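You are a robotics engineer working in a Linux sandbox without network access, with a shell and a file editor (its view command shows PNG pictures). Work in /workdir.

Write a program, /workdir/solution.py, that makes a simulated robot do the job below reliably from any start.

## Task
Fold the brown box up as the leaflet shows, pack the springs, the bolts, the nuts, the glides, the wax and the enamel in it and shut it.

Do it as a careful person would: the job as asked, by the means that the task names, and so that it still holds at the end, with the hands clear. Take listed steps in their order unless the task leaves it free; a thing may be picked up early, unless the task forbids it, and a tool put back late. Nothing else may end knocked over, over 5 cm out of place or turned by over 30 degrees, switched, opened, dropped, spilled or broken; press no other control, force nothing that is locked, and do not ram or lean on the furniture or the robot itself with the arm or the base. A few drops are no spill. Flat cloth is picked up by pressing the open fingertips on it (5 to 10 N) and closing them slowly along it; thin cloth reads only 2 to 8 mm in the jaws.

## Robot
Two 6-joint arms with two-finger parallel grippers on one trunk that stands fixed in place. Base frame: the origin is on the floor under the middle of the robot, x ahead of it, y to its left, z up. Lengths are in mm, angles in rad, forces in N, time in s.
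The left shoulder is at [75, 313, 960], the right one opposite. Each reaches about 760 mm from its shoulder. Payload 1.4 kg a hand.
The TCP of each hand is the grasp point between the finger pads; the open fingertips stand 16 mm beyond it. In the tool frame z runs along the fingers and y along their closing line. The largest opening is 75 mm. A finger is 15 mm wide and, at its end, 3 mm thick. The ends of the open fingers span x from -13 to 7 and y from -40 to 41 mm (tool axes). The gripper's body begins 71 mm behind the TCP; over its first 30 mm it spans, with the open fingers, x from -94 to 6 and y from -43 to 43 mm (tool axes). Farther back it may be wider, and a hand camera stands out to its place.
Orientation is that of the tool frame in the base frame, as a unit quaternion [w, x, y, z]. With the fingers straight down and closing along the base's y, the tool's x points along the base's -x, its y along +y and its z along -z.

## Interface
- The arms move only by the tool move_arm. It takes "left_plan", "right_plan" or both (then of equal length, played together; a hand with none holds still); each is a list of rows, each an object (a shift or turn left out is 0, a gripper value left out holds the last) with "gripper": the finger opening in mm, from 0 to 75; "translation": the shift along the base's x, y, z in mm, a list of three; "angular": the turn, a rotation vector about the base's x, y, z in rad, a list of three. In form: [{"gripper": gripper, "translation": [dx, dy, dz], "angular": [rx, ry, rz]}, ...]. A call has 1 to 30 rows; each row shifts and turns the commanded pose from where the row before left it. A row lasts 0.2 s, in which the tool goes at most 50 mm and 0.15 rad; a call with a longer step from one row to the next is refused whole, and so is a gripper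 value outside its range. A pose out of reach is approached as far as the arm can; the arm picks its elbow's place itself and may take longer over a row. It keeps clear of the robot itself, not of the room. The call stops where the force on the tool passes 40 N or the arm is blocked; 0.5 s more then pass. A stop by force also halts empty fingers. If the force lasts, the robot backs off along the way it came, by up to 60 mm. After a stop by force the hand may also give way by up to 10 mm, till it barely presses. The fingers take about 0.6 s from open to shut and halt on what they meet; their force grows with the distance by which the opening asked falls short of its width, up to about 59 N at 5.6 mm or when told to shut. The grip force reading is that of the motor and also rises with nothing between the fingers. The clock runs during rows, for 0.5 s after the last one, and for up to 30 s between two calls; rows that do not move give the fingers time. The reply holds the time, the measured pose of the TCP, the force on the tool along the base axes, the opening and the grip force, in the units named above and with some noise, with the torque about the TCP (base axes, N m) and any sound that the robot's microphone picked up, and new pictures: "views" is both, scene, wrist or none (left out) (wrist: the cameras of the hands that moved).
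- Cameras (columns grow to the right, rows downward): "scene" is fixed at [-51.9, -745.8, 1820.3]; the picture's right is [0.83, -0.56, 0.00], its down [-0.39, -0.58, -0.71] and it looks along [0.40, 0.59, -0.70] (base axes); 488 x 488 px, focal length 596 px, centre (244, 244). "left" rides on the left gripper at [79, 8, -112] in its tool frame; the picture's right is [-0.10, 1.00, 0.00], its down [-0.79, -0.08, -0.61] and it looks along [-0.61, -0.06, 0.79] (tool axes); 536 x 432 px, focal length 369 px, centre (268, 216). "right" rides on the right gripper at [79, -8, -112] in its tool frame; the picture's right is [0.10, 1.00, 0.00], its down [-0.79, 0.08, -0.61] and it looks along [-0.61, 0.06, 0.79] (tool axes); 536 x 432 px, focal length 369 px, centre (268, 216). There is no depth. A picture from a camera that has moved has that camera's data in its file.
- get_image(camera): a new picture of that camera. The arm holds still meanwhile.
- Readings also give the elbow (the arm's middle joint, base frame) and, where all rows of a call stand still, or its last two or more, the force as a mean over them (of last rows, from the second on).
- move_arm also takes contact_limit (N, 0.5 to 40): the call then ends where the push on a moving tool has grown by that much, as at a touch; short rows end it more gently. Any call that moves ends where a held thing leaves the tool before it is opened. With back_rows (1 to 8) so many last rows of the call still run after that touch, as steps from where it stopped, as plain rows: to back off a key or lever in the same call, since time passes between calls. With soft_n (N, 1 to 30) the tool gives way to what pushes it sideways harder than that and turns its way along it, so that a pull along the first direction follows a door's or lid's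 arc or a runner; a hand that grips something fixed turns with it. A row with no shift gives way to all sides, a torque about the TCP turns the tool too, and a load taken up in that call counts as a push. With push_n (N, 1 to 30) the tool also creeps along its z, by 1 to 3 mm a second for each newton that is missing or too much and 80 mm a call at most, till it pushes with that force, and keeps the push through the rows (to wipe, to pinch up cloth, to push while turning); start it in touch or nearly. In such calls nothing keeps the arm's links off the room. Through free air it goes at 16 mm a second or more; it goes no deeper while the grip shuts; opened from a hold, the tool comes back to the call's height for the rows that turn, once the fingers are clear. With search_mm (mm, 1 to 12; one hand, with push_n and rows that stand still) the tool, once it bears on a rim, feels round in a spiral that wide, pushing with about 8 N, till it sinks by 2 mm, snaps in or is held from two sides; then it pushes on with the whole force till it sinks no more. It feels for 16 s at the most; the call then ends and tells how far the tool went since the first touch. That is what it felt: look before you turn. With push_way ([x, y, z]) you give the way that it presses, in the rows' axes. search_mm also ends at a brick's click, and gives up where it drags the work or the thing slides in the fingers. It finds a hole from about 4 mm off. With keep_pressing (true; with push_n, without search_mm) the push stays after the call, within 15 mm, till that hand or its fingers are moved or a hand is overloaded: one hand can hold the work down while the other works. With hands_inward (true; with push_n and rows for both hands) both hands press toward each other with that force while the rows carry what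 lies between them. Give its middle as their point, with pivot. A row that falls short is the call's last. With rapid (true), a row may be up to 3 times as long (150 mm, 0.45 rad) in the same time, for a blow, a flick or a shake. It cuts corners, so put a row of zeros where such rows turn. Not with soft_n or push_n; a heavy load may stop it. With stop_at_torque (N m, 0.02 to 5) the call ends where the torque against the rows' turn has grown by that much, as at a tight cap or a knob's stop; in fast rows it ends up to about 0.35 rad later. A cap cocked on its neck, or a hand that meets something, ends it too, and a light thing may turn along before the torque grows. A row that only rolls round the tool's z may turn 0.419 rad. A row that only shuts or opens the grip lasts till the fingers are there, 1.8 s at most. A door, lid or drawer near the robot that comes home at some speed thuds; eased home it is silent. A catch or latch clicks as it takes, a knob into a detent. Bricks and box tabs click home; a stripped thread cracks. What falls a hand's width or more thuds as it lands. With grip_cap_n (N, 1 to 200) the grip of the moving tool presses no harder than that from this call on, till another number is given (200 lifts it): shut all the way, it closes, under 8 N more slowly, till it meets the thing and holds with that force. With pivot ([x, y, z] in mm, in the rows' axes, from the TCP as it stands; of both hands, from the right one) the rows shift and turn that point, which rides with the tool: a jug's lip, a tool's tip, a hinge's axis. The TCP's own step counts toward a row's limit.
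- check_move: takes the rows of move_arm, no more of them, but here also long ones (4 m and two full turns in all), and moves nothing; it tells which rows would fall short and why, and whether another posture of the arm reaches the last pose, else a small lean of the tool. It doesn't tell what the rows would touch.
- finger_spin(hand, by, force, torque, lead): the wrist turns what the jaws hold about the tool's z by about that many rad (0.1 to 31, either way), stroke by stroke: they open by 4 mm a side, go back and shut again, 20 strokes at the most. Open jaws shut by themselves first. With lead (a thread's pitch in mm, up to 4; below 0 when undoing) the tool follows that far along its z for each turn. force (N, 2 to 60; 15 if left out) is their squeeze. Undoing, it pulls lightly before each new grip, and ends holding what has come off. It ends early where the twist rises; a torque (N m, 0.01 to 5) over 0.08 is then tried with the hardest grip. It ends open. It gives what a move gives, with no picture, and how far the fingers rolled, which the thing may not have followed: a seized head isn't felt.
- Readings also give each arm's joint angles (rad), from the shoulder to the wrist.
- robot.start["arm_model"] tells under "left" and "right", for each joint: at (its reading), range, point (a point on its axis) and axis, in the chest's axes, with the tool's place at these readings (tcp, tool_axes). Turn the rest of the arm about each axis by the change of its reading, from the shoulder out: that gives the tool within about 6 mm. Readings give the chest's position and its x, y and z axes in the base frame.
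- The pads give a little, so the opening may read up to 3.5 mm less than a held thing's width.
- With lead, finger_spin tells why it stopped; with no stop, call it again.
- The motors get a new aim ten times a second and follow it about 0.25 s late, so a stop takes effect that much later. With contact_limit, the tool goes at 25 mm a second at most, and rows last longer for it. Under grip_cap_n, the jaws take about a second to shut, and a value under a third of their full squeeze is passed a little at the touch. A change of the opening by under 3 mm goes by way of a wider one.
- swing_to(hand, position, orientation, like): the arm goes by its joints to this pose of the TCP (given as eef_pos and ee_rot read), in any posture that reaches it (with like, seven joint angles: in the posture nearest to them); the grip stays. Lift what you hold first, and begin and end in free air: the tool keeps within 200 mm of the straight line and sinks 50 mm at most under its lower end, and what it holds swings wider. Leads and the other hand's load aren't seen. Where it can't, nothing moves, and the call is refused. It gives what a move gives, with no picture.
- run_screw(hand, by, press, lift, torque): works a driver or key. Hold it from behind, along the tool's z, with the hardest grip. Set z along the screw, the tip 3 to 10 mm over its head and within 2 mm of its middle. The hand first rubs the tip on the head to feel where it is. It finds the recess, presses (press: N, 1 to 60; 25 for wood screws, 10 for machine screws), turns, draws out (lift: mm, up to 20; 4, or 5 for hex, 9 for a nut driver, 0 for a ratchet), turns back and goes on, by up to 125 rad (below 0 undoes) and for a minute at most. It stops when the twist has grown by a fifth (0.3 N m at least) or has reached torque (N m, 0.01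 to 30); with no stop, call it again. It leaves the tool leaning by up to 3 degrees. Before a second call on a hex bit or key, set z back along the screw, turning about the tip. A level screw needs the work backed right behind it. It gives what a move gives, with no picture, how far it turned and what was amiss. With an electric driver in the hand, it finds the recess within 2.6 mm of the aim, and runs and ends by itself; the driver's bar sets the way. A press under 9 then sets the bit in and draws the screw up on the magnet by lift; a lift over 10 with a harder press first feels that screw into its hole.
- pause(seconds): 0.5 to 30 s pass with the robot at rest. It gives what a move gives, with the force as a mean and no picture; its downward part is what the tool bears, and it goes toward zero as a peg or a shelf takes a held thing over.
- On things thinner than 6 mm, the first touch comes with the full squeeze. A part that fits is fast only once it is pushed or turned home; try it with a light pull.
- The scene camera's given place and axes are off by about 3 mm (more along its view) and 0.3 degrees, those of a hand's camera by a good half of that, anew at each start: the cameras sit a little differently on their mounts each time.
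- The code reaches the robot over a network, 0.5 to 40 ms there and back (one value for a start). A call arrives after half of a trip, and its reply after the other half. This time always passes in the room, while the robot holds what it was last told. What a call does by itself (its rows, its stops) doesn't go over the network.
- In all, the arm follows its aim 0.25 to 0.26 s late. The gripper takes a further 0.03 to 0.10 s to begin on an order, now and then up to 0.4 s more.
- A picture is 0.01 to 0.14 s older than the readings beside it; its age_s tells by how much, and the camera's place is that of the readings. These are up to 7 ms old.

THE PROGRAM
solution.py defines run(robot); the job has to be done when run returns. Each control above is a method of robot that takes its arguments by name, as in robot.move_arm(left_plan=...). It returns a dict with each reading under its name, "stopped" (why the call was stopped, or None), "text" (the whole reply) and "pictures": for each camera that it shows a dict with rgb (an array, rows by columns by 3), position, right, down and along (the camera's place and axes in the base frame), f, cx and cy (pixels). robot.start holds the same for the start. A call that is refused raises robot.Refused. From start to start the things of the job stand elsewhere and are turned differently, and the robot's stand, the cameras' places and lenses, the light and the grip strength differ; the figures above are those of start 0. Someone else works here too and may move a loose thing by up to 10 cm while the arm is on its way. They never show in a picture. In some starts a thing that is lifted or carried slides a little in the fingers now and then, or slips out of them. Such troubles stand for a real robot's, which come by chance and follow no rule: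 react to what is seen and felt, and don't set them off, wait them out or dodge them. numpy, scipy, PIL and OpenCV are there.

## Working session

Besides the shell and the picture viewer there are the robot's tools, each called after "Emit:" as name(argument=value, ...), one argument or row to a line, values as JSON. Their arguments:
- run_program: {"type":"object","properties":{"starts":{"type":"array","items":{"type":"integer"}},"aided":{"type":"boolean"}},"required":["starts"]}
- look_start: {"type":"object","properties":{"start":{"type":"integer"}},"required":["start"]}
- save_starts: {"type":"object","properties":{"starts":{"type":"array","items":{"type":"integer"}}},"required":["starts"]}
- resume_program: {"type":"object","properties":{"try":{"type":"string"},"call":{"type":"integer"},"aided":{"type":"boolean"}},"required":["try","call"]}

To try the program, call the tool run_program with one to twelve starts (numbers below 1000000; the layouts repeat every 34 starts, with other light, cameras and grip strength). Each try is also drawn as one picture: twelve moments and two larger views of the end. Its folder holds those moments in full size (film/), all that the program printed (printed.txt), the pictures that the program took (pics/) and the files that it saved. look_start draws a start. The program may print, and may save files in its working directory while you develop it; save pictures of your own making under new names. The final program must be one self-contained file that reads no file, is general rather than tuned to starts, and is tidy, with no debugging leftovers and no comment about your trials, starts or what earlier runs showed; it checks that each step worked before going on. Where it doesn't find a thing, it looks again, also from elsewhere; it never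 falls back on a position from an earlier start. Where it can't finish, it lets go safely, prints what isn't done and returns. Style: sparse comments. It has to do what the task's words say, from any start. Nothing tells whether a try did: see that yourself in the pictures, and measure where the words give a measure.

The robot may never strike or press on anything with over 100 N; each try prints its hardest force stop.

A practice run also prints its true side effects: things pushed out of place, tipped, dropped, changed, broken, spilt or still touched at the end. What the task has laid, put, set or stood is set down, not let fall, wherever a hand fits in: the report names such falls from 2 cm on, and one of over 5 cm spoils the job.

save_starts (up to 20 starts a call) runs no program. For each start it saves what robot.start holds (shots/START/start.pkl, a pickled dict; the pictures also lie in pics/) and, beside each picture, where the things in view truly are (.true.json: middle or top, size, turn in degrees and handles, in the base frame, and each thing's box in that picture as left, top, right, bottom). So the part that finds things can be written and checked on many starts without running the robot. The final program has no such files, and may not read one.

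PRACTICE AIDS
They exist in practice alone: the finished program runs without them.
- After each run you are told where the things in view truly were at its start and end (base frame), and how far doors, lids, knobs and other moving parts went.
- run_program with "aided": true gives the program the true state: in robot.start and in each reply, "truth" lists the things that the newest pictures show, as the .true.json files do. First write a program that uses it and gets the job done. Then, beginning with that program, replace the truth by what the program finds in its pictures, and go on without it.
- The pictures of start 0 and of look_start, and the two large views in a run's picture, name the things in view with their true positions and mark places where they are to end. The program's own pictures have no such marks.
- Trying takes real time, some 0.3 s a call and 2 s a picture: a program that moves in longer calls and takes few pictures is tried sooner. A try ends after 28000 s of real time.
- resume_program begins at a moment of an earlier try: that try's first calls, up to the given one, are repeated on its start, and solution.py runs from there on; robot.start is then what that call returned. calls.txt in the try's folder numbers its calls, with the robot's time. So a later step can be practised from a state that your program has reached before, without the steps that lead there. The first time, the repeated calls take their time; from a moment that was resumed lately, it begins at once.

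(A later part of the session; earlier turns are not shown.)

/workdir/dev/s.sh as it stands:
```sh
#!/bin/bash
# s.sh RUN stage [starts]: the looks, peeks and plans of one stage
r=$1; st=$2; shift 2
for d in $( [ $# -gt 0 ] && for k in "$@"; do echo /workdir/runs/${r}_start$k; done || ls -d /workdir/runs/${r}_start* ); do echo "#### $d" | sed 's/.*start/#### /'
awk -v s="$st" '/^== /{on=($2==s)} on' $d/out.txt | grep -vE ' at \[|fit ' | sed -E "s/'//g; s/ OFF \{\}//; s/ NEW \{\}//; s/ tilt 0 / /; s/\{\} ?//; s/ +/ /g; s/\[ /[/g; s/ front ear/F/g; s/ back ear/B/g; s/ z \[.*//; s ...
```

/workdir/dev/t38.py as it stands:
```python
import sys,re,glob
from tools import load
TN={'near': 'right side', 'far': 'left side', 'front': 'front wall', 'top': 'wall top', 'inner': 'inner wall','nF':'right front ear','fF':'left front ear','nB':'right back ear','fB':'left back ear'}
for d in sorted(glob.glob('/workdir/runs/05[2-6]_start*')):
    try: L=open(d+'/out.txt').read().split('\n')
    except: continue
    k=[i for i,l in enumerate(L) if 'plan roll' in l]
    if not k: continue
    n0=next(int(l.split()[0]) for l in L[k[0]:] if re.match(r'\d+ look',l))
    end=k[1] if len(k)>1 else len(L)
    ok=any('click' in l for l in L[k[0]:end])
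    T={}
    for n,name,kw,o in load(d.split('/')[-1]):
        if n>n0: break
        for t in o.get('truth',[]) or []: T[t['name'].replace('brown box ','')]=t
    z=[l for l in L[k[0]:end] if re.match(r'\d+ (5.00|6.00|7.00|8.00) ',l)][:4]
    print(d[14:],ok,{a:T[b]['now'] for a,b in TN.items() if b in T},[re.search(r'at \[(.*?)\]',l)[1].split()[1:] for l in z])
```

```bash
cd /workdir/dev; for k in 5 4; do echo "#### $k"; awk '/^== /{on=($2=="front")} on' ../runs/056_start$k/out.txt | head -64 | sed -E "s/ +/ /g; s/\[ /[/g; s/'//g" | cut -c1-210; done
```

```text
#### 5
== front 245 750 cpu 109 05:49:48
 plan front left room 15.0 place 0 z [0. 6. -56.7] x [-1. 0. 0.] hold [0. -43.7 3. ] [4.6 26.4 -50.3] [-0.7 -0.6 -0.4]
253 look 197 0.70 moved [4. 3.] err [1.1 0.7] -0.1 tilt 0 {} OFF {near back ear: 81/85.3} NEW {}
257 down l at [0.4 216. 3.3] err [0.4 4.2 0.3] [0.1 0.2 0.4] push [0.2 -0.5 -2.6]
258 push l at [1.2 204.1 3.6] err [1.2 -1.7 0.6] [-1.1 0.1 0.3] push [0.1 -6.1 -3.9]
259 12 l at [2.1 201.2 28.6] err [2.1 -1.9 2.9] [-1.4 0.1 -0. ] push [0.2 -4.2 -3.2]
260 24 l at [0.6 192. 50. ] err [0.6 -3.8 2.6] [-2. -0.1 0.3] push [0.3 -3.4 -2.1]
261 36 l at [7. 169.1 62.1] err [7. -14.9 -5. ] [-4.9 -2.1 1.5] push [-0. -0.8 -0.3]
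263 look 155 0.67 moved [5. 3.] err [1.1 1.1] -0.1 tilt 0 {} OFF {} NEW {front: 4.0}
267 down l at [3. 215.5 4.6] err [3. 3.7 1.6] [-0. -0.3 0.1] push [-0. -0.2 -4.5]
268 push l at [6.7 204.8 5.3] err [6.7 -1. 2.3] [-1. -0.8 0.2] push [-0.1 -7.6 -5.3]
269 12 l at [7.7 200.7 32.9] err [7.7 -2.4 7.1] [-1.5 -0.9 0. ] push [-0.1 -4.9 -7.7]
270 24 l at [4.7 191.6 51.8] err [4.7 -4.2 4.4] [-1.8 -0.7 0.1] push [-0.1 -4.2 -4.7]
271 36 l at [4.9 179.1 70.8] err [4.9 -4.9 3.8] [-1.9 -0.7 0.2] push [0. -3.7 -3.6]
274 look 153 0.65 moved [5. 3.] err [1.5 1.4] -0.1 tilt 0 {front: 14/12.9 s10} OFF {near back ear: 80/85.2} NEW {}
 plan roll left room 15.0 z [0. -9.9 -56.1] x [-1. 0. 0.] [0. 203.7 25.1] hold [-30. -45. 3.] [9.9 10.9 -55.1] [-0.7 0.7 0. ]
283 look 184 0.78 moved [5. 3.] err [1.3 1.3] -0.0 tilt 0 {} OFF {near back ear: 78/85.2} NEW {}
287 0.50 extra [0. 0. 0.] lift 0.0 l at [3.8 201.1 48. ] err [3.8 2.3 6.6] [-0.8 0.1 0.3] push [0.1 -4.2 -8.5]
288 1.00 extra [-0.6 -0.3 0. ] lift 0.2 l at [5.3 193.4 66.5] err [5.3 2.3 9.6] [-0.8 0.1 0.1] push [-0.4 -6.5 -11.3]
289 1.50 extra [-1.4 -0.7 0. ] lift 1.3 l at [5.4 174.5 92.4] err [5.4 2.2 10.8] [-0.7 -0.1 0.1] push [-1. -7.6 -11. ]
290 2.00 extra [-2.2 -1. 0. ] lift 2.2 l at [2.5 149.4 110.9] err [2.5 1.9 10.8] [-1.2 0.8 0.3] push [-1.3 -8.2 -10.2]
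291 2.50 extra [-2.6 -1.3 0. ] lift 3.0 l at [-5.2 116.8 104.8] err [-5.2 -1.2 9.1] [-1.4 2.2 -0. ] push [-0.7 -6.3 -6.8]
292 3.00 extra [-1.8 -1.1 0. ] lift 2.6 l at [-4.2 90.5 107.4] err [-4.2 0.4 9.7] [-1.2 2.2 -0. ] push [0. -7.5 -8.8]
293 3.50 extra [-1.2 -1.2 0. ] lift 2.8 l at [-3.8 82.3 106.8] err [-3.8 -1.9 10. ] [-2.3 1.9 0.2] push [0.2 -7.4 -8.9]
294 4.00 extra [-0.6 -0.9 0. ] lift 3.2 l at [-1.7 76.6 107. ] err [-1.7 -1.6 12. ] [-2.1 1.6 0.2] push [0.6 -8.7 -10.3]
295 4.50 extra [-0.3 -0.6 0. ] lift 3.9 l at [1.2 70.2 104.6] err [1.2 -1.9 12.4] [-2.2 1.1 -0. ] push [1.1 -8.6 -10.1]
296 5.00 extra [-0.5 -0.4 0. ] lift 4.6 l at [1.1 65.3 102.6] err [1.1 -1.3 14.2] [-2.4 0.8 -0.1] push [0.7 -9.6 -11.5]
297 5.50 extra [-0.7 -0.2 0. ] lift 5.8 l at [1.4 60.6 97. ] err [1.4 -1. 13.6] [-2.7 0.6 -0.2] push [0.4 -9.2 -12.3]
298 6.00 extra [-0.9 -0. 0. ] lift 7.2 l at [-0.1 56.6 89.5] err [-0.1 -1.2 11.5] [-2.5 1.1 0.1] push [-0. -7.4 -11.4]
299 6.25 extra [-0.9 0.1 0. ] lift 8.4 l at [0.9 55.3 88.1] err [0.9 -1.5 12.1] [-2.6 1.1 0.1] push [-0. -7.4 -12.3]
300 6.50 extra [-1. 0.4 0. ] lift 9.8 l at [0.7 54.7 84.3] err [0.7 -1.4 10.2] [-2.3 0.9 -0.1] push [-0.2 -6.2 -11.3]
301 6.75 extra [-1.1 0.6 0. ] lift 10.9 l at [-0. 55.5 81.3] err [-0. -0.2 9.3] [-2. 0.9 -0.1] push [-0.6 -6.4 -12.1]
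302 7.00 extra [-1.1 0.6 0. ] lift 12.3 l at [-0.2 54.6 78.9] err [-0.2 -0.9 9. ] [-1.9 0.8 0. ] push [-0.5 -5.5 -11.5]
303 7.25 extra [-1.1 0.7 0. ] lift 13.4 l at [0.7 54. 77.7] err [0.7 -1.4 10.5] [-2.5 0.9 -0.1] push [-0.7 -5.7 -14.1]
304 7.50 extra [-1.2 0.9 0. ] lift 15.5 l at [0.1 54. 77.5] err [0.1 -1.7 12. ] [-2.2 0.9 0.1] push [-1. -5.1 -15.2]
305 7.75 extra [-1.2 1.2 0. ] lift 17.8 l at [-0.7 54.2 75.7] err [-0.7 -2.1 11.1] [-2.1 0.8 -0.2] push [-1. -3.5 -14.7]
306 8.00 extra [-1.1 1.5 0. ] lift 20.1 l at [-0.6 55.3 73.7] err [-0.6 -2. 10. ] [-2.1 1.1 0.2] push [-1. -2.2 -15. ]
307 8.25 extra [-1. 1.8 0. ] lift 22.4 l at [-0.2 59.5 72.7] err [-0.2 1.2 9.4] [-1.6 0.9 0.1] push [-1. -2.2 -15.7]
308 8.50 extra [-1. 1.6 0. ] lift 25.0 l at [-0.7 59. 72. ] err [-0.7 -0.6 8.9] [-1.7 1.1 0. ] push [-0.9 -1.2 -14. ]
309 8.75 extra [-0.9 1.7 0. ] lift 27.0 l at [-3. 61.6 70.3] err [-3. 0.4 7.7] [-1.6 1.3 0.2] push [-0.9 -0.6 -14.1]
310 9.00 extra [-0.4 1.7 0. ] lift 29.0 l at [-2.8 64. 69.4] err [-2.8 1. 7.1] [-1.6 1.2 0. ] push [-0.3 -0.1 -13.1]
311 9.25 extra [-0. 1.5 0. ] lift 30.7 l at [-0.3 64.8 71.3] err [-0.3 0.5 9. ] [-1.7 1.1 0.2] push [0.2 0.2 -13.8]
312 9.50 extra [0. 1.4 0. ] lift 32.6 l at [-3.4 67.2 69.4] err [-3.4 1.4 6.6] [-1.5 1.3 0.1] push [0.4 0.6 -10.8]
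313 9.75 extra [0.5 1.2 0. ] lift 33.6 l at [-3. 67.6 69.5] err [-3. 0.3 7.2] [-1.6 1.3 -0.1] push [1. 0.9 -10.5]
314 10.00 extra [1. 1.2 0. ] lift 34.4 l at [-1.9 71.7 68.7] err [-1.9 2.8 6.9] [-1. 1. 0.2] push [1.1 0.8 -9. ]
316 shut 20.8 l at [0. 99.6 85.5] err [0. 1.8 30.5] [-0.8 0.3 0. ] push [-0.8 6. -28.7]
317 rolled 0.0 l at [-0.1 103.3 86.3] err [-0.1 5.5 31.3] [-0.6 0.6 -0.3] push [-1.3 -0.9 -35.8]
 STOP stopped in row 4 (left hand): the force on the tool passed its limit a []
front: a hand was stopped
329 look 242 0.88 moved [5. 4.] err [1.3 0.9] 0.3 tilt 0 {top: 41/51.9 s0, inner: 38/23.9 s0, front: 53/53.4 s17} OFF {} NEW {far front ear: 84.9}
 plan roll left room 14.9 z [0. -9.9 -56.1] x [-1. 0. 0.] [0. 103.8 76.9] hold [-30. -45. 3.] [10. 10.9 -55.1] [-0.7 0.7 0. ]
336 look 154 0.85 moved [5. 4.] err [1.5 1.2] 0.1 tilt 0 {} OFF {top: 41/51.9, inner: 36/23.9} NEW {}
338 6.25 extra [0. 0. 0.] lift 0.0 l at [-2.8 55.7 65.1] err [-2.8 -1.2 -2.5] [0.2 0.4 -0.2] push [0.3 0.3 -0.2]
339 6.50 extra [0.4 0.2 0. ] lift 0.0 l at [-3.5 53.4 62.7] err [-3.5 -2.7 -1.7] [-0.4 0.6 0.1] push [0.5 0.8 -0.9]
340 6.75 extra [1. 0.6 0. ] lift 0.0 l at [-3.3 54.5 60.8] err [-3.3 -1.2 -0.2] [-0.3 0.5 0.3] push [1. -0.5 -2.9]
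341 7.00 extra [1.5 0.8 0. ] lift 0.0 l at [-3.5 53.5 58.9] err [-3.5 -2. 1.3] [-0.7 0.6 0.2] push [1.7 -0.7 -4.3]
342 7.25 extra [2. 1.1 0. ] lift 0.0 l at [-1.2 51.4 58.2] err [-1.2 -4.1 4.4] [-1.3 0.4 0. ] push [2.3 -0.6 -6.1]
343 7.50 extra [2.2 1.7 0. ] lift 0.0 l at [-0.8 51. 57.5] err [-0.8 -4.7 7.6] [-2.1 0.6 0.1] push [2.4 -1.2 -10.3]
344 7.75 extra [2.3 2.4 0. ] lift 0.8 l at [-1. 51.2 56.4] err [-1. -5.1 8.9] [-2.2 0.4 0. ] push [2.5 -0.4 -11.4]
345 8.00 extra [2.4 3.1 0. ] lift 1.9 l at [-1.3 51.3 55. ] err [-1.3 -5.9 9.5] [-2.6 0.5 0.1] push [2.5 0.8 -13. ]
346 8.25 extra [2.6 4. 0. ] lift 3.6 l at [-0.4 54.5 53.5] err [-0.4 -3.8 9.1] [-2.1 0.4 -0. ] push [2.7 1.4 -14.1]
347 8.50 extra [2.7 4.6 0. ] lift 5.6 l at [-0.6 54.8 52.3] err [-0.6 -4.8 8.6] [-2.3 0.5 -0. ] push [2.7 2.8 -13.1]
348 8.75 extra [2.8 5.3 0. ] lift 7.3 l at [-0.1 55.6 51.4] err [-0.1 -5.6 8.5] [-2.5 0.5 0.2] push [2.9 4. -13.1]
349 9.00 extra [2.8 6.2 0. ] lift 9.0 l at [-0.1 64.5 45.9] err [-0.1 1.6 3.7] [-0.4 0.4 0.2] push [2.8 4.6 -8.5]
#### 4
== front 251 832 cpu 134 05:51:23
 plan front left room 15.0 place 0 z [0. 6. -56.7] x [-1. 0. 0.] hold [0. -43.7 3. ] [14.7 1.5 -55.1] [-0.6 0.8 -0.1]
257 look 179 0.84 moved [5. -3.] err [2.5 0.7] -0.5 tilt 0 {} OFF {} NEW {}
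261 down l at [0.6 213.8 3.3] err [0.6 2. 0.3] [0.1 0. 0.2] push [0. -0.2 -3.2]
262 push l at [1.8 203.5 3.6] err [1.8 -2.3 0.6] [-0.9 0.1 0.4] push [0. -6.2 -4.4]
263 12 l at [1.7 200.3 26.9] err [1.7 -2.8 1.2] [-1.2 0.3 0.1] push [0.2 -4.7 -2.3]
264 24 l at [0.7 192. 47.7] err [0.7 -3.7 0.3] [-1.3 0.1 0.2] push [0.2 -4.3 -1.1]
265 36 l at [1.1 180. 67.4] err [1.1 -4. 0.4] [-1.2 -0.1 0.5] push [0.1 -3.9 -1.5]
268 look 148 0.81 moved [5. -3.] err [2.6 1.2] -0.4 tilt 0 {front: 11/9.5 s12} OFF {} NEW {}
 plan roll left room 14.9 z [0. -9.9 -56.1] x [-1. 0. 0.] [25. 205. 18.3] hold [-30. -45. 3.] [14.6 2.2 -55.1] [-0.7 0.7 -0.1]
275 look 165 0.84 moved [5. -3.] err [2.8 0.4] -0.6 tilt 0 {} OFF {} NEW {}
278 0.50 extra [0. 0. 0.] lift 0.0 l at [26.5 202.2 37. ] err [1.5 1.1 2.1] [0. 0.5 0.5] push [0. -3.5 -3.6]
279 1.00 extra [-0.2 -0.2 0. ] lift 0.0 l at [28.3 195.4 55.4] err [3.3 1. 4.7] [-0.1 0.3 0.5] push [-0.2 -5. -5.2]
280 1.50 extra [-0.7 -0.3 0. ] lift 0.0 l at [28.3 175.8 83.1] err [3.3 1.1 5.1] [-0.1 0.6 0.7] push [-0.7 -5.2 -5. ]
281 2.00 extra [-1.2 -0.5 0. ] lift 0.0 l at [27.4 148.7 104.2] err [2.4 1.1 6.3] [-0.3 0.6 0.3] push [-1. -5.8 -4.9]
282 2.50 extra [-1.6 -0.6 0. ] lift 0.0 l at [23.6 118.1 99.1] err [-1.4 0.1 4.5] [-0.5 1.1 0. ] push [-1.1 -4.9 -3.9]
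283 3.00 extra [-1.4 -0.7 0. ] lift 0.0 l at [20.4 88.9 99.4] err [-4.6 -0.8 2.4] [-0.7 1.7 0.4] push [-0.6 -3.4 -2.6]
284 3.50 extra [-0.7 -0.5 0. ] lift 0.0 l at [21.1 80.9 102.1] err [-3.9 -2.7 6.5] [-1.5 1.7 0.5] push [0.1 -4.8 -5.5]
285 4.00 extra [-0.1 -0.1 0. ] lift 0.0 l at [21.8 74.4 100.6] err [-3.2 -2.9 7.2] [-2.3 1.7 0.4] push [0.3 -5.5 -7.1]
286 4.50 extra [0.4 0.3 0. ] lift 0.0 l at [21.7 66.7 97.6] err [-3.3 -4.2 7.9] [-2.8 1.2 0.2] push [0.5 -4.5 -6.9]
287 5.00 extra [0.9 0.9 0. ] lift 0.0 l at [23. 62. 93.8] err [-2. -3.1 8.9] [-2.5 0.9 0.1] push [0.8 -4.8 -7.7]
288 5.50 extra [1.2 1.4 0. ] lift 0.0 l at [24.6 57.8 85.2] err [-0.4 -2.1 6.7] [-2. 1. 0.5] push [1.2 -3.8 -7.7]
289 6.00 extra [1.2 1.7 0. ] lift 0.0 l at [23.9 54.7 79.7] err [-1.1 -1.3 8.3] [-2.1 1. 0.6] push [1. -3.9 -9.5]
290 6.25 extra [1.4 1.9 0. ] lift 0.5 l at [25.8 52.5 76.7] err [0.8 -2.5 8.2] [-2. 0.8 0.3] push [1.5 -3.2 -9.3]
291 6.50 extra [1.3 2.3 0. ] lift 1.0 l at [24.8 52.8 71.6] err [-0.2 -1.4 6. ] [-1.8 0.7 0.5] push [0.8 -2.2 -8.8]
292 6.75 extra [1.3 2.5 0. ] lift 1.2 l at [26.8 53.1 68.7] err [1.8 -0.8 6.3] [-1.4 0.4 0.5] push [1.1 -2.7 -9.4]
293 7.00 extra [1.1 2.6 0. ] lift 1.7 l at [27.2 52.8 67.1] err [2.2 -0.9 7.8] [-1.5 0.5 0.5] push [0.8 -3.3 -11. ]
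294 7.25 extra [0.7 2.8 0. ] lift 2.7 l at [26. 53.1 61.6] err [1. -0.5 5.4] [-1.4 0.4 0.3] push [0.2 -1.7 -9.9]
295 7.50 extra [0.6 2.8 0. ] lift 3.4 l at [26.1 53. 59. ] err [1.1 -0.9 6.1] [-1.4 0.2 0.4] push [0.1 -1.1 -10.5]
296 7.75 extra [0.4 3. 0. ] lift 4.2 l at [26.5 53.9 55. ] err [1.5 -0.7 4.6] [-1.2 0.2 0.2] push [-0.1 -0.1 -9.9]
297 8.00 extra [0.2 3.1 0. ] lift 4.8 l at [26.5 58.3 50.3] err [1.5 2.8 2.6] [-0. 0.1 0.1] push [-0.3 0.1 -8.5]
298 8.25 extra [-0. 2.7 0. ] lift 5.0 l at [26. 59.9 48.4] err [1. 3.2 3.4] [-0. 0.2 0.2] push [-0.7 -0.2 -9.3]
299 8.50 extra [-0.2 2.2 0. ] lift 5.4 l at [25.2 60.3 45.5] err [0.2 2.2 2.9] [-0.5 0.2 0.2] push [-0.8 0.2 -8.3]
300 8.75 extra [-0.2 1.8 0. ] lift 5.5 l at [25.2 60.6 43.7] err [0.2 0.9 3.7] [-0.4 0.3 0.4] push [-0.7 0.1 -8.1]
301 9.00 extra [-0.2 1.7 0. ] lift 5.5 l at [25. 61.7 41.2] err [-0. 0.1 3.7] [-0.9 0.1 0.1] push [-0.8 0.6 -7.6]
302 9.25 extra [-0.2 1.7 0. ] lift 5.4 l at [24.8 63.1 39.2] err [-0.2 -0. 3.5] [-0.9 0. 0.3] push [-0.8 0.9 -6.8]
303 9.50 extra [-0.2 1.7 0. ] lift 5.0 l at [24. 66.1 37.1] err [-1. 1.5 3.4] [-0.9 0.1 0.3] push [-0.8 1.1 -6.1]
 STOP stopped in row 3 (left hand): the held thing left the tool; the comman []
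307 9.75 extra [-0.1 1.5 0. ] lift 4.4 l at [25. 65. 35.4] err [0. -1.2 3.7] [-0.4 0. 0.1] push [-0.4 0.7 -5.4]
308 10.00 extra [-0.1 1.7 0. ] lift 3.5 l at [24.8 66.7 33. ] err [-0.2 -1.3 3.6] [-0.2 0.1 0. ] push [-0.4 1.1 -4.7]
310 shut 14.1 l at [23.2 98.7 57.5] err [-1.8 0.9 2.5] [-0.2 0.2 0.4] push [-0.2 0.6 -1.6]
311 rolled 8.5 l at [24.1 96.2 54.7] err [-0.9 -1.6 -0.3] [-0.7 0.1 0. ] push [0.2 0.7 0.4]
313 down l at [24.1 95.3 51.2] err [-0.9 -2.5 4.2] [-0.8 0.6 -0.1] push [-0.1 0.7 -4.8]
315 shut 14.6 l at [23.9 98. 53.3] err [-1.1 0.2 -1.7] [-0.3 0.2 0.1] push [0.4 -0.1 2.2]
316 rolled 8.2 l at [24.9 95.9 52.2] err [-0.1 -1.9 -2.8] [-0.6 -0.1 0.3] push [0.2 0.7 3.3]
318 down l at [23.2 96.6 49.9] err [-1.8 -1.2 2.9] [-1. -0.1 0.1] push [-0.6 0.8 -2.7]
320 shut 14.5 l at [23.3 97.7 54.3] err [-1.7 -0.1 -0.7] [-0.4 -0.1 0.3] push [0.1 0.3 1.3]
321 rolled 8.5 l at [24. 96.2 52.4] err [-1. -1.6 -2.6] [-0.7 -0.2 0.2] push [-0.1 0.9 3.4]
323 down l at [24.7 95.8 51. ] err [-0.3 -2. 4. ] [-1. -0.2 -0. ] push [-0.6 0.7 -4.4]
326 look 154 0.92 moved [6. -5.] err [2.3 -1.5] 0.3 tilt 0 {top: 60/33.7 s0, inner: 57/72.0 s0, front: 47/52.5 s16} OFF {far front ear: 81/86.9} NEW {far front ear: 86.9}
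 plan roll left room 13.3 z [0. -9.9 -56.1] x [-1. 0. 0.] [0. 96. 57.3] hold [0. -45. 3.] [20.3 17.5 -50.3] [-0.9 0.1 -0.3]
333 look 140 0.65 moved [6. -5.] err [1.8 -0.2] 0.1 tilt 0 {} OFF {top: 56/33.6, inner: 53/71.9, far front ear: 83/86.9} NEW {}
338 6.25 extra [0. 0. 0.] lift 0.0 l at [-1. 59.4 62.6] err [-1. 2.6 -5. ] [1.7 -0.2 -0.1] push [0.4 -0.5 0.9]
339 6.50 extra [0.1 -0.4 0. ] lift 0.0 l at [-1.1 61.3 59.3] err [-1.1 5.2 -5.1] [2.1 -0.2 -0.1] push [0.4 -2.8 -0.9]
340 6.75 extra [0.3 -1.2 0. ] lift 0.0 l at [-1.4 63. 56.6] err [-1.4 7.3 -4.4] [2.7 -0.1 -0.2] push [0.6 -5. -2.1]
341 7.00 extra [0.5 -2.3 0. ] lift 0.0 l at [-1.9 62.4 56.1] err [-1.9 6.9 -1.6] [2.2 -0.1 -0.2] push [0.6 -7.3 -4.9]
342 7.25 extra [0.8 -3.3 0. ] lift 0.0 l at [-3.1 61.1 51.3] err [-3.1 5.7 -2.5] [1.9 -0.1 0.2] push [0.8 -6.1 -2.6]
343 7.50 extra [1.3 -4.2 0. ] lift 0.0 l at [-2.1 57.9 50.3] err [-2.1 2.2 0.3] [0.9 0.3 -0.1] push [1.5 -6.6 -4.3]
344 7.75 extra [1.6 -4.5 0. ] lift 0.0 l at [-2.2 59.4 45.6] err [-2.2 3.1 -1.2] [1.4 0. 0.1] push [1.9 -6.1 -2.1]
345 8.00 extra [1.9 -4.9 0. ] lift 0.0 l at [-1.2 56.9 43.9] err [-1.2 -0.3 0.3] [0.5 0.3 0.1] push [2.3 -5.9 -3.1]
346 8.25 extra [2.1 -4.9 0. ] lift 0.0 l at [-3.2 59. 40.4] err [-3.2 0.7 -0.4] [0.6 0.3 0.1] push [2.4 -5.7 -2.1]
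347 8.50 extra [2.6 -5. 0. ] lift 0.0 l at [-2. 58. 38.9] err [-2. -1.7 0.8] [-0.1 0.2 0.1] push [2.9 -5.6 -3. ]
348 8.75 extra [2.9 -4.8 0. ] lift 0.0 l at [-2.1 57.2 37.3] err [-2.1 -4. 1.7] [-0.7 0.4 0.1] push [3.2 -5. -3.6]
349 9.00 extra [3.2 -4.2 0. ] lift 0.0 l at [-2.4 59.1 34.6] err [-2.4 -3.8 1.4] [-0.6 0.2 0.2] push [3.5 -4.5 -2.8]
```

```bash
cd /workdir/dev; W=200 ./s.sh 056 wings 17; python3 t38.py 2>&1 | tail -30
```

```text
#### 17
== wings 638 1666 cpu 226 06:12:19
 plan far wing right room 13.8 place 0
645 look 164 0.84 err [0.5 -0.1] -0.4 
655 look 127 0.87 err [-0.2 0.8] -0.4 {far wing: 15/15.6 s3}
 plan near wing right room 10.4 place 38
662 look 101 0.57 err [-0.3 -0.4] -0.3 
673 look 95 0.63 err [0 2.1] -0.6 {near wing: 19/16.0 s-0}
 plan flap right room 14.9 place 0
680 look 147 0.88 err [-0.9 0.1] -0.3 
690 look 128 0.87 err [-1.6 -0.1] -0.4 {flap: 14/14.2 s6}
 plan far wing right room 13.8 place 0
698 look 130 0.71 err [0.7 0.3] -0.1 
728 peek far wing {far wing: 105.9}
730 look 148 0.86 err [0.8 -0.3] 0.2 {far wing: 61/62.2 s5}
 plan near wing left room 11.0 place 0
739 look 182 0.79 err [-0.1 -0.2] 0.2 OFF {farB: 93/88.8}
762 peek near wing {near wing: 168.0}
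764 look 176 0.77 err [0.4 -1.1] -0.1 {near wing: 101/101.0 s4}
 plan flap right room 15.0 place 0
772 look 134 0.88 err [0.4 -1.1] -0.2 OFF {nearB: 80/84.6}
795 look 103 0.71 err [0.6 -0.3] 0.1 {flap: 78/76.5 s3} OFF {nearB: 80/84.6}
 plan far wing right room 14.9 place 20
803 look 145 0.92 err [0 -0.2] 0.2 OFF {nearB: 80/84.6}
833 peek far wing {far wing: 105.9}
835 look 136 0.91 err [0.4 -0.1] 0.1 {far wing: 61/62.4 s5} OFF {nearB: 80/84.6}
 plan far wing right room 14.9 place -20
842 look 136 0.84 err [0.7 1 ] -0.0 OFF {nearB: 80/84.6}
871 peek far wing {far wing: 108.8}
873 look 85 0.59 err [-0.3 0.3] -0.2 {far wing: 58/64.1 s2} OFF {nearB: 80/84.6}
 plan far wing right room 10.7 place 38
882 look 125 0.89 err [0.4 -1.2] 0.2 OFF {nearB: 80/84.6}
911 peek far wing {far wing: 105.7}
913 look 128 0.90 err [-0.2 -1.4] 0.3 {far wing: 63/64.1 s6} OFF {nearB: 80/84.6}
!! wings the far wing does not stay up
055_start1 True {'near': 87.9, 'far': 89.4, 'front': 9.7, 'top': 0.7, 'inner': 0.8, 'nF': 87.3, 'fF': 89.5, 'nB': 86.4, 'fB': -41.2} [['61.5', '91.3'], ['55.3', '75.2'], ['55.2', '59.7'], ['57.1', '45.3']]
055_start11 True {'near': 91.9, 'far': 95.2, 'front': 9.4, 'top': 0.7, 'inner': 0.8, 'nF': 91.2, 'fF': -42.7, 'nB': 89.4, 'fB': -42.6} [['62.5', '90.1'], ['55.5', '73.9'], ['57.', '58.2'], ['58.1', '45.7']]
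055_start14 True {'near': 91.3, 'far': 90.0, 'front': 10.6, 'top': 0.8, 'inner': 0.9, 'nF': -26.8, 'fF': 88.8, 'nB': 15.5, 'fB': -38.6} [['60.8', '87.7'], ['56.4', '71.2'], ['58.4', '54.8'], ['56.7', '49.2']]
055_start17 True {'near': 89.2, 'far': 88.0, 'front': 10.3, 'top': 0.6, 'inner': 0.7, 'nF': 89.5, 'fF': 86.2, 'nB': 90.0, 'fB': 87.6} [['60.6', '88.9'], ['54.3', '72.3'], ['55.7', '55.4'], ['56.5', '44.6']]
055_start18 True {'near': 74.2, 'far': 92.5, 'front': 8.9, 'top': 0.7, 'inner': 0.8, 'nF': 91.1, 'fF': -31.6, 'nB': 85.1, 'fB': -2.7} [['60.7', '86.6'], ['54.4', '71.7'], ['56.2', '51.3'], ['55.9', '48.4']]
055_start19 False {'near': 87.2, 'far': 88.8, 'front': 4.2, 'top': -1.4, 'inner': -1.0, 'nF': 89.9, 'fF': 86.1, 'nB': 83.0, 'fB': 92.7} [['67.8', '81.9'], ['61.6', '64.5'], ['56.9', '52.8'], ['58.4', '40.7']]
055_start2 True {'near': 85.6, 'far': 91.4, 'front': 8.9, 'top': 0.8, 'inner': 0.9, 'nF': 91.2, 'fF': -40.5, 'nB': 88.0, 'fB': -41.1} [['59.9', '87.9'], ['56.3', '71.3'], ['57.6', '50.9'], ['57.3', '45.4']]
055_start6 True {'near': 85.7, 'far': 84.8, 'front': 10.7, 'top': 0.9, 'inner': 1.0, 'nF': 90.8, 'fF': -41.6, 'nB': 84.5, 'fB': -41.8} [['61.6', '86.1'], ['55.5', '69.2'], ['57.4', '51.7'], ['57.5', '41.6']]
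055_start8 True {'near': 86.4, 'far': 89.3, 'front': 9.4, 'top': 0.7, 'inner': 0.8, 'nF': 88.7, 'fF': 85.3, 'nB': 87.7, 'fB': 86.6} [['62.2', '89.9'], ['55.', '71.6'], ['55.5', '57.'], ['56.9', '43.4']]
055_start9 True {'near': 85.6, 'far': 88.2, 'front': 9.9, 'top': 1.2, 'inner': 1.2, 'nF': 90.6, 'fF': 92.0, 'nB': 87.4, 'fB': -40.0} [['61.5', '79.5'], ['55.5', '65.2'], ['56.5', '47.6'], ['57.9', '37.7']]
056_start0 False {'near': 71.8, 'far': 78.0, 'front': 9.4, 'top': 0.7, 'inner': 0.8, 'nF': 89.6, 'fF': 87.6, 'nB': 11.4, 'fB': -1.0} [['61.8', '89.1'], ['53.6', '73.9'], ['51.', '68.5'], ['52.3', '66.']]
056_start10 True {'near': 84.0, 'far': 82.1, 'front': 9.4, 'top': 0.8, 'inner': 0.9, 'nF': 86.7, 'fF': 78.0, 'nB': 86.4, 'fB': 90.3} [['61.5', '88.6'], ['55.7', '73.2'], ['53.5', '60.'], ['61.6', '42.3']]
056_start12 False {'near': 80.7, 'far': 80.1, 'front': 11.2, 'top': 0.9, 'inner': 1.0, 'nF': 89.5, 'fF': 86.0, 'nB': 87.0, 'fB': 87.3} [['61.9', '86.7'], ['55.6', '72.6'], ['52.8', '63.8'], ['53.4', '58.9']]
056_start13 False {'near': 83.3, 'far': 81.1, 'front': 8.9, 'top': 3.6, 'inner': 0.8, 'nF': 85.3, 'fF': 78.6, 'nB': 87.8, 'fB': 86.8} [['61.5', '97.'], ['53.1', '81.4'], ['52.', '69.6'], ['56.1', '61.4']]
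056_start15 False {'near': 81.8, 'far': 82.8, 'front': 9.2, 'top': 0.9, 'inner': 1.0, 'nF': 85.9, 'fF': 75.6, 'nB': 85.1, 'fB': 87.2} [['60.8', '88.2'], ['54.7', '72.9'], ['52.9', '66.'], ['53.3', '61.1']]
056_start16 False {'near': 86.1, 'far': 76.1, 'front': 8.4, 'top': 0.7, 'inner': 0.8, 'nF': 92.1, 'fF': 70.7, 'nB': 86.3, 'fB': 86.4} [['61.1', '85.8'], ['55.2', '69.5'], ['53.', '59.1'], ['53.3', '55.']]
056_start17 False {'near': 83.2, 'far': 88.2, 'front': 10.4, 'top': 0.5, 'inner': 0.6, 'nF': 85.3, 'fF': 88.8, 'nB': 85.0, 'fB': 89.2} [['62.9', '97.5'], ['55.9', '82.2'], ['54.8', '71.7'], ['57.6', '64.9']]
056_start3 False {'near': 84.2, 'far': 81.4, 'front': 10.1, 'top': 0.9, 'inner': 1.0, 'nF': 89.4, 'fF': 84.9, 'nB': 87.3, 'fB': 87.4} [['58.8', '93.2'], ['52.5', '77.2'], ['51.9', '63.4'], ['55.2', '46.7']]
056_start4 False {'near': 84.8, 'far': 82.2, 'front': 9.5, 'top': 0.5, 'inner': 0.6, 'nF': 85.7, 'fF': 79.7, 'nB': 88.2, 'fB': 90.6} [['62.', '93.8'], ['54.7', '79.7'], ['52.8', '67.1'], ['58.3', '50.3']]
056_start5 False {'near': 81.5, 'far': 81.0, 'front': 12.9, 'top': 0.7, 'inner': 0.8, 'nF': 84.5, 'fF': 80.1, 'nB': 85.2, 'fB': 84.4} [['65.3', '102.6'], ['56.6', '89.5'], ['54.6', '78.9'], ['55.3', '73.7']]
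056_start7 False {'near': 84.0, 'far': 81.7, 'front': 9.3, 'top': 0.9, 'inner': 1.0, 'nF': 87.0, 'fF': 86.8, 'nB': 86.5, 'fB': 87.2} [['61.9', '86.2'], ['55.4', '70.6'], ['53.', '61.5'], ['58.6', '41.3']]
056_start9 False {'near': 83.0, 'far': 80.5, 'front': 8.8, 'top': 0.3, 'inner': 0.5, 'nF': 88.8, 'fF': 82.2, 'nB': 87.1, 'fB': 83.2} [['62.1', '95.6'], ['54.3', '79.2'], ['52.6', '69.'], ['54.7', '57.3']]
```

```bash
cd /workdir/dev; awk '/^== /{on=($2=="wings")} on' ../runs/056_start17/out.txt | sed -E "s/ +/ /g; s/\[ /[/g; s/'//g" | awk '$1>=690 && $1<=765 || /plan/' | cut -c1-210; echo; awk '/^== /{on=($2=="wings")} on' ../runs/056_start5/out.txt | sed -E "s/ +/ /g; s/\[ /[/g; s/'//g" | grep -E 'now|plan|peek' | cut -c1-210
```

```text
 plan far wing right room 13.8 place 0 z [6. 0. -56.7] x [0. -1. 0.] hold [-28. -255. 3.] [24.9 -9.8 -50.3] [0.2 1. -0.1]
 plan near wing right room 10.4 place 38 z [-11.6 11.9 -54.5] x [-0. -1. -0.2] hold [28. -195. 3.] [-16. -31.2 -44.9] [-0.7 0.7 -0.2]
 plan flap right room 14.9 place 0 z [-11.9 -5.8 -55.4] x [-1. 0. 0.2] hold [0. -207.5 3. ] [17.1 -20.6 -50.3] [-0.9 0. -0.3]
690 look 128 0.87 moved [5. -9.] err [-1.6 -0.1] -0.4 tilt 0 {flap: 14/14.2 s6} OFF {} NEW {}
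 plan far wing right room 13.8 place 0 z [0. 0. -57.] x [0. 1. 0.] hold [-28. -255. 3.] [24.8 -10. -50.3] [0.2 1. -0.1]
698 look 130 0.71 moved [5. -9.] err [0.7 0.3] -0.1 tilt 0 {} OFF {} NEW {}
704 30 now 41 extra [0. 0. 0.] lead 0 r at [134.7 -256.5 19.1] err [-2.5 -1.5 -3.7] [-0.1 -0.5 0.1] push [-6.1 -1.2 3.4]
705 44 now 46 extra [0.4 0.2 0. ] lead 0 r at [131. -255.8 28.6] err [0.2 -0.8 -3.3] [-0. -0.6 0.2] push [-5.7 -0.8 3.2]
706 58 now 63 extra [0.3 0.4 0. ] lead 0 r at [120.6 -256.5 35.1] err [-1.9 -1.5 -4. ] [0.1 -0.7 0.1] push [-6.3 -1.2 3.7]
707 72 now 76 extra [0.6 0.6 0. ] lead 0 r at [110.1 -256.2 42.8] err [-2.5 -1.2 -1.4] [0.1 -0.4 0.3] push [-5. 0. 1.3]
708 86 now 91 extra [1. 0.8 0. ] lead 0 r at [98.2 -256.6 45.3] err [-3.7 -1.6 -1.4] [0.1 0. 0.3] push [-3.8 0.2 0.9]
709 100 now 105 extra [1.6 1. 0. ] lead 0 r at [87.9 -256.9 44. ] err [-2.9 -1.9 -2.5] [0.2 -0.7 0.1] push [-3.3 -0.1 1.8]
710 114 now 108 extra [2. 1.3 0. ] lead 0 r at [88.7 -255. 31.5] err [3.8 0. -1.2] [0.4 -1.8 -0.2] push [-3. 0.2 0.9]
711 122 now 110 extra [1.4 1.3 0. ] lead 0 r at [88.6 -253.2 29.4] err [7.5 1.8 0.1] [0.7 -2.6 -0.3] push [-3.6 0.1 -0. ]
712 124 now 112 extra [1.4 1.3 0. ] lead 6 r at [88.4 -252.9 27.2] err [10. 2.1 1.2] [1. -3.1 -0.4] push [-3.7 0.3 -1.6]
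713 126 now 114 extra [1.4 1.3 0. ] lead 12 r at [88.4 -252.1 25.2] err [13.1 2.9 2.3] [1. -3.9 -0.7] push [-3.7 0.4 -2.2]
714 128 now 111 extra [1.4 1.3 0. ] lead 14 r at [89.6 -251.6 25.6] err [15.5 3.4 4. ] [1.1 -4.1 -0.7] push [-3.1 1.2 -4.4]
715 128 now 111 extra [1.4 1.3 0. ] lead 14 r at [89.6 -251.6 25.6] err [15.5 3.4 4. ] [1.1 -4.1 -0.7] push [-3.1 1.2 -4.4]
716 128 now 111 extra [1.4 1.3 0. ] lead 14 r at [89.6 -251.5 25.5] err [15.5 3.5 3.9] [1.1 -4.1 -0.7] push [-3.1 1.1 -4.2]
717 128 now 111 extra [1.4 1.3 0. ] lead 14 r at [89.6 -251.5 25.5] err [15.5 3.5 3.9] [1.1 -4.1 -0.7] push [-3.1 1.1 -4.2]
718 128 now 111 extra [1.4 1.3 0. ] lead 14 r at [89.6 -251.5 25.5] err [15.5 3.5 3.9] [1.1 -4.1 -0.7] push [-3.1 1.1 -4.2]
719 128 now 111 extra [1.4 1.3 0. ] lead 14 r at [89.6 -251.5 25.5] err [15.5 3.5 3.9] [1.1 -4.1 -0.7] push [-3.1 1.1 -4.2]
720 128 now 111 extra [1.4 1.3 0. ] lead 14 r at [89.6 -251.5 25.5] err [15.5 3.5 3.9] [1.1 -4.1 -0.7] push [-3.1 1.1 -4.2]
721 128 now 111 extra [1.4 1.3 0. ] lead 14 r at [89.6 -251.5 25.5] err [15.5 3.5 3.9] [1.1 -4.1 -0.7] push [-3.1 1.1 -4.2]
722 128 now 111 extra [1.4 1.3 0. ] lead 14 r at [89.7 -251.4 25.5] err [15.5 3.6 3.9] [1.1 -4.1 -0.7] push [-3.1 1.1 -4.2]
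723 128 now 111 extra [1.4 1.3 0. ] lead 14 r at [89.7 -251.4 25.5] err [15.5 3.6 3.9] [1.1 -4.1 -0.7] push [-3.1 1.1 -4.2]
724 128 now 111 extra [1.4 1.3 0. ] lead 14 r at [89.7 -251.4 25.5] err [15.5 3.6 3.9] [1.1 -4.1 -0.7] push [-3.1 1.1 -4.2]
725 128 now 111 extra [1.4 1.3 0. ] lead 14 r at [89.5 -251.5 25.4] err [15.3 3.5 3.8] [1.1 -4.1 -0.7] push [-3.2 1.1 -3.9]
726 128 now 111 extra [1.4 1.3 0. ] lead 14 r at [89.5 -251.5 25.4] err [15.3 3.5 3.8] [1.1 -4.1 -0.7] push [-3.2 1.1 -3.9]
727 128 now 111 extra [1.4 1.3 0. ] lead 14 r at [89.5 -251.5 25.4] err [15.3 3.5 3.8] [1.1 -4.1 -0.7] push [-3.2 1.1 -3.9]
728 peek far wing {far wing: 105.9}
730 look 148 0.86 moved [5. -8.] err [0.8 -0.3] 0.2 tilt 0 {far wing: 61/62.2 s5} OFF {} NEW {}
 plan near wing left room 11.0 place 0 z [-7.2 -23.2 -51.6] x [-0.1 0.9 -0.4] hold [28. -285. 3.] [-2.8 35. -44.9] [-0.9 -0.3 -0.2]
739 look 182 0.79 moved [5. -8.] err [-0.1 -0.2] 0.2 tilt 0 {} OFF {far back ear: 93/88.8} NEW {}
742 29 now 44 extra [0. 0. 0.] lead 0 l at [-134.2 -257.8 24.1] err [3.1 -2.8 1.8] [-0.2 -0.1 -0.1] push [4.9 -0.8 -2.1]
743 43 now 49 extra [-0.5 0.4 0. ] lead 0 l at [-129.3 -257.1 32.1] err [1.8 -2.1 0.6] [-0.1 -0.2 -0.1] push [4.5 0.3 -0.4]
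744 57 now 58 extra [-0.7 0.7 0. ] lead 0 l at [-122.3 -257.2 39.9] err [0.6 -2.2 1. ] [-0.3 0.3 -0. ] push [4.7 0.5 -1.1]
745 71 now 73 extra [-0.8 1.1 0. ] lead 0 l at [-111.4 -256. 45.5] err [1.6 -1. 1.5] [-0.3 -0. -0.1] push [4. 0.7 -1.7]
746 85 now 86 extra [-1.1 1.2 0. ] lead 0 l at [-101.1 -257.4 49.5] err [1.2 -2.4 2.9] [-0. 0. 0.1] push [3.2 0.1 -2.9]
747 99 now 95 extra [-1.3 1.6 0. ] lead 0 l at [-92.7 -257.7 50.8] err [-1.5 -2.7 4.3] [-0.2 0.9 -0. ] push [3. 0.4 -5. ]
748 109 now 105 extra [-1. 2. 0.] lead 0 l at [-85.3 -258.2 50.1] err [-1.8 -3.2 5.3] [-0.3 1. -0.1] push [3. 0.5 -6.4]
749 119 now 112 extra [-0.8 2.5 0. ] lead 0 l at [-84.4 -257. 36.2] err [-2.5 -2. 3.8] [-0.2 0.9 -0.1] push [2.8 1.5 -5.4]
750 126 now 119 extra [-0.8 2.5 0. ] lead 3 l at [-80.9 -256.9 33.8] err [-3.3 -1.9 6.4] [-0.2 1. -0. ] push [2.4 0.5 -8.6]
751 133 now 128 extra [-0.8 2.5 0. ] lead 7 l at [-77.9 -255.5 28.3] err [-3.1 -0.5 6. ] [0.1 1.3 0.1] push [1.9 0.5 -9.2]
752 142 now 142 extra [-0.8 2.5 0. ] lead 9 l at [-73.6 -254.9 21.4] err [-2.5 0.1 4. ] [0.1 1.1 0.3] push [1.3 1. -7.6]
753 152 now 148 extra [-0.8 2.5 0. ] lead 9 l at [-72.2 -255.3 18.8] err [-3.5 -0.3 6.1] [0.5 1.2 -0.1] push [0.9 0.5 -8.5]
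755 156 now 154 extra [-0.8 2.5 0. ] lead 11 l at [-70.9 -255.6 15.8] err [-3.2 -0.6 6.1] [0.5 1.2 0. ] push [0.6 0.5 -8.6]
757 156 now 155 extra [-0.8 2.5 0. ] lead 12 l at [-70.9 -255.6 15.4] err [-3.4 -0.6 6.2] [0.5 1.2 0. ] push [0.6 0.5 -8.6]
759 156 now 159 extra [-0.8 2.5 0. ] lead 13 l at [-70.2 -255.1 13.6] err [-2.8 -0.1 4.7] [0.4 1.3 0.1] push [0.6 0.8 -7.5]
761 156 now 157 extra [-0.8 2.5 0. ] lead 11 l at [-70.6 -255.1 14.2] err [-2.9 -0.1 4.6] [0.3 1.2 -0.1] push [0.7 0.9 -7.4]
762 peek near wing {near wing: 168.0}
764 look 176 0.77 moved [5. -7.] err [0.4 -1.1] -0.1 tilt 0 {near wing: 101/101.0 s4} OFF {} NEW {}
 plan flap right room 15.0 place 0 z [0. 0. -57.] x [-1. 0. 0.] hold [0. -207.5 3. ] [9.3 -11.4 -55.1] [-0.8 -0.6 -0. ]
 plan far wing right room 14.9 place 20 z [0. 0. -57.] x [0. 1. 0.] hold [-28. -255. 3.] [14.6 -22.4 -50.3] [0.3 0.9 -0.3]
 plan far wing right room 14.9 place -20 z [0. 11.9 -55.8] x [0. 1. 0.2] hold [-28. -225. 3.] [15.4 -21.9 -50.3] [0.2 0.9 -0.3]
 plan far wing right room 10.7 place 38 z [0. 0. -57.] x [0. 1. 0.] hold [-28. -285. 3.] [13.9 -22.8 -50.3] [0.3 0.9 -0.3]

 plan far wing right room 13.8 place 0 z [11.6 11.9 -54.5] x [-0. 1. 0.2] hold [-28. -255. 3.] [25.9 -6.6 -50.3] [0.1 1. -0.1]
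 plan near wing right room 9.9 place -38 z [-5.8 11.9 -55.4] x [0. 1. 0.2] hold [28. -285. 3.] [5.6 -41.3 -38.9] [-0.6 0.5 -0.6]
 plan flap right room 13.8 place -30 z [0. -6. -56.7] x [-1. 0. 0.] hold [30. -207.5 3. ] [6.1 -26.1 -50.3] [-1. -0.1 -0.1]
 plan near wing right room 11.9 place 0 z [-5.4 23.2 -51.8] x [0. 0.9 0.4] hold [28. -255. 3.] [5.9 -34.6 -44.9] [-0.7 0.5 -0.5]
 plan far wing right room 10.7 place 0 z [15.7 0. -54.8] x [0. 1. 0.] hold [-28. -255. 3.] [34. -8.7 -44.9] [0.1 1. -0.1]
653 33 now 43 extra [0. 0. 0.] lead 0 r at [135.9 -253.5 23.9] err [0.1 1.5 -1.3] [-0.2 -0.1 0. ] push [-5.9 -0.5 2.1]
654 47 now 0 extra [-0. -0.2 0. ] lead 0 r at [136.1 -252.1 34.8] err [7.3 2.9 0.9] [-0.2 -1.2 -0.1] push [-6.5 -0.9 3.4]
655 55 now 45 extra [-1.1 -0.7 0. ] lead 0 r at [127.7 -253.5 38. ] err [3.7 1.5 0. ] [-0.2 -1. 0.1] push [-7.4 -1. 2.1]
656 63 now 0 extra [-1.7 -0.9 0. ] lead 0 r at [124.5 -252.5 45.3] err [5.8 2.5 3.8] [-0.2 -1.1 -0. ] push [-7. -0.6 0.1]
657 71 now 71 extra [-2.5 -1.3 0. ] lead 0 r at [111. -254. 47.1] err [-1.9 1. 3. ] [-0.4 -0.1 0. ] push [-6.7 -0.4 -2.8]
658 85 now 86 extra [-2.2 -1.4 0. ] lead 0 r at [100.1 -253.9 50.1] err [-2. 1.1 3.5] [-0.3 0.4 0.2] push [-4.8 -0.4 -3.9]
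659 99 now 103 extra [-1.9 -1.6 0. ] lead 0 r at [86.3 -253.1 50.2] err [-4.7 1.9 3.7] [-0.4 1.6 0.4] push [-2. -0.1 -5.3]
660 113 now 110 extra [-1.2 -1.9 0. ] lead 0 r at [81.5 -253.2 47.6] err [1.1 1.8 3.8] [0.1 0.1 -0.2] push [-2.7 -1. -4.1]
661 124 now 123 extra [-1.4 -2.1 0. ] lead 0 r at [80.3 -253.6 30.2] err [-0.2 1.4 1.5] [-0.2 0.6 0.1] push [-3.1 -1.7 -2.7]
662 134 now 143 extra [-1.4 -2.1 0. ] lead 1 r at [72.3 -257.9 22.4] err [-4. -2.9 -2.5] [-1. 1.2 -0.4] push [-2.9 -1.2 -1.7]
663 144 now 149 extra [-1.4 -2.1 0. ] lead -4 r at [70.1 -258.1 19.2] err [-4.3 -3.1 -3.3] [-1.1 1.1 -0.3] push [-3.1 -1.5 -0.8]
665 154 now 155 extra [-1.4 -2.1 0. ] lead -7 r at [68.2 -258.1 16.5] err [-4.1 -3.1 -2.9] [-1.2 0.7 -0.3] push [-2.9 -1.4 -1.3]
667 156 now 154 extra [-1.4 -2.1 0. ] lead -8 r at [68.8 -258.2 16.9] err [-3.1 -3.2 -1.8] [-1.1 0.7 -0.5] push [-2.5 -1. -2.5]
669 156 now 154 extra [-1.4 -2.1 0. ] lead -7 r at [68.7 -258.4 17.1] err [-2.9 -3.4 -1.2] [-1.2 0.8 -0.5] push [-2.1 -0.8 -3.4]
671 156 now 154 extra [-1.4 -2.1 0. ] lead -6 r at [68.6 -258.8 17.2] err [-2.7 -3.8 -0.6] [-1.2 0.7 -0.5] push [-1.9 -0.6 -4.3]
672 peek far wing {far wing: 158.4, near front ear: 89.6}
 plan near wing right room 9.9 place -38 z [0. 11.9 -55.8] x [0. 1. 0.2] hold [28. -285. 3.] [5.6 -41.3 -38.9] [-0.6 0.5 -0.6]
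687 29 now 51 extra [0. 0. 0.] lead 0 r at [-130. -292.4 25. ] err [7.5 0.6 3. ] [-0. -1.3 -0.6] push [4.6 2.5 -5.7]
688 43 now 59 extra [-1.1 -0.1 0. ] lead 0 r at [-124.2 -292.9 32.8] err [7.2 0.1 1.6] [-0.5 -1.1 -0.4] push [3.4 1.1 -1.6]
689 57 now 56 extra [-2.2 -0.1 0. ] lead 0 r at [-124.4 -293.8 37.9] err [-1.2 -0.8 -0.7] [-0.4 0.5 -0.2] push [3. -0.1 0.6]
690 70 now 64 extra [-2. 0. 0.] lead 0 r at [-119.1 -294. 42.8] err [-5.5 -1. -1. ] [-0.5 1.5 -0.1] push [4.1 0.2 0.7]
691 78 now 70 extra [-1.2 0.2 0. ] lead 0 r at [-114.2 -293.8 45.7] err [-6.6 -0.8 0.1] [-0.6 2. 0.2] push [5.2 1.4 -1.8]
692 86 now 76 extra [-0.2 0.3 0. ] lead 0 r at [-109.2 -293.3 48.2] err [-7.8 -0.3 1.5] [-0.4 2.7 -0.1] push [6.4 2.6 -4.9]
693 94 now 89 extra [1. 0.3 0. ] lead 0 r at [-98.8 -293.3 50.8] err [-3.8 -0.3 3.9] [0.1 1.4 -0.2] push [6.6 4.1 -9.4]
694 103 now 116 extra [1.6 0.4 0. ] lead 0 r at [-80.5 -290.6 39.3] err [10.1 2.4 2.9] [0.4 -1.4 -0.6] push [4.3 0.9 -2.6]
695 117 now 124 extra [0. 0. 0.] lead 0 r at [-75.9 -290.6 35.5] err [7.4 2.4 3.5] [0.4 -1.2 -0.4] push [2.5 0.9 -4.5]
696 127 now 131 extra [0. 0. 0.] lead -4 r at [-72.1 -290.6 32.2] err [8.5 2.4 3. ] [0.4 -1.3 -0.5] push [2.2 0.5 -3.5]
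697 137 now 138 extra [0. 0. 0.] lead -6 r at [-69.6 -290.3 28.1] err [8.5 2.7 2.5] [0.3 -1.4 -0.2] push [1.8 0. -2.5]
698 147 now 142 extra [0. 0. 0.] lead -6 r at [-70.1 -291.5 24.3] err [4.5 1.5 2.3] [0.4 -0.6 -0.1] push [1.9 0.7 -4.9]
700 156 now 153 extra [0. 0. 0.] lead -4 r at [-64.1 -291.4 19.9] err [6.8 1.6 2.7] [0.3 -0.8 0. ] push [1.5 1. -6. ]
702 156 now 155 extra [0. 0. 0.] lead -3 r at [-60.7 -290.6 20.2] err [9.8 2.4 3.7] [0.4 -1.2 0. ] push [1.4 0.9 -5.5]
704 156 now 155 extra [0. 0. 0.] lead -2 r at [-60.3 -290.6 20.3] err [10. 2.4 4.1] [0.4 -1.2 0. ] push [1.4 1.1 -6.1]
706 156 now 155 extra [0. 0. 0.] lead -2 r at [-62.8 -291.3 18.8] err [7.4 1.7 2.8] [0.3 -1. 0. ] push [1.2 1. -5.9]
707 peek near wing {near wing: 151.2, near front ear: 89.6}
 plan flap right room 14.5 place 0 z [0. 0. -57.] x [-1. 0. 0.] hold [0. -207.5 3. ] [5.2 -26.3 -50.3] [0.7 0.7 -0.3]
721 38 now 46 extra [0. 0. 0.] lead 0 r at [3.7 -366.4 29.9] err [3.7 2.7 1.4] [0.3 -0.9 0.1] push [-0.6 4.7 -1.8]
722 52 now 53 extra [-0.6 -0.4 0. ] lead 0 r at [3.1 -361.4 37.8] err [3.1 0.1 1.2] [-0.5 -1. 0.6] push [-1.4 5.1 -1.4]
723 66 now 62 extra [-1. -0.4 0. ] lead 0 r at [4. -354.1 45.8] err [4. -1.9 3.2] [-0.9 -0.9 0.3] push [-2.1 5.6 -4.1]
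724 76 now 70 extra [-1.6 -0.1 0. ] lead 0 r at [3.7 -347.6 50.2] err [3.7 -2.6 4.9] [-1. -0.9 0.8] push [-2.8 5.9 -6.1]
725 84 now 81 extra [-2.2 0.3 0. ] lead 0 r at [4. -339.9 52.9] err [4. -1.5 6.2] [-1.2 -1. 0.6] push [-3.3 5.9 -7.5]
726 95 now 102 extra [-2.8 0.5 0. ] lead 0 r at [-2.6 -323.8 51. ] err [-2.6 6.6 4. ] [1.1 0.6 -0.2] push [-2.4 3. -3.9]
727 109 now 110 extra [-2.4 -0.5 0. ] lead 0 r at [-3.4 -321.9 34.4] err [-3.4 2.3 3.5] [-0.1 1. 0. ] push [-2. 2.6 -4.7]
728 123 now 116 extra [-1.9 -0.9 0. ] lead 0 r at [-1.4 -318.5 33.2] err [-1.4 -1.2 5.2] [-0.6 1.1 0.2] push [-1.5 2.5 -6.6]
729 130 now 126 extra [-1.9 -0.9 0. ] lead 3 r at [-4.7 -315.4 28.2] err [-4.7 -2.6 3.4] [-1. 1.1 0.3] push [-1.5 2.4 -5.6]
730 130 now 126 extra [-1.9 -0.9 0. ] lead 5 r at [-4.9 -315.3 28.2] err [-4.9 -3.4 4.2] [-1. 1.1 0.2] push [-1.6 2.3 -6.6]
732 130 now 128 extra [-1.9 -0.9 0. ] lead 7 r at [-4.8 -314.6 27.1] err [-4.8 -3.6 3.8] [-1. 1.2 0. ] push [-1.6 2.2 -6.4]
734 130 now 131 extra [-1.9 -0.9 0. ] lead 9 r at [-4.8 -313.6 26.1] err [-4.8 -2.9 3.2] [-1. 1.2 0. ] push [-1.5 2.1 -5.7]
736 130 now 131 extra [-1.9 -0.9 0. ] lead 8 r at [-4.4 -313.2 26.2] err [-4.4 -2.5 3.3] [-1. 1.1 0.2] push [-1.5 2.1 -5.8]
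738 130 now 131 extra [-1.9 -0.9 0. ] lead 8 r at [-4.3 -313.5 25.5] err [-4.3 -2.6 2.4] [-1. 1. -0.1] push [-1.4 2.1 -4.8]
```

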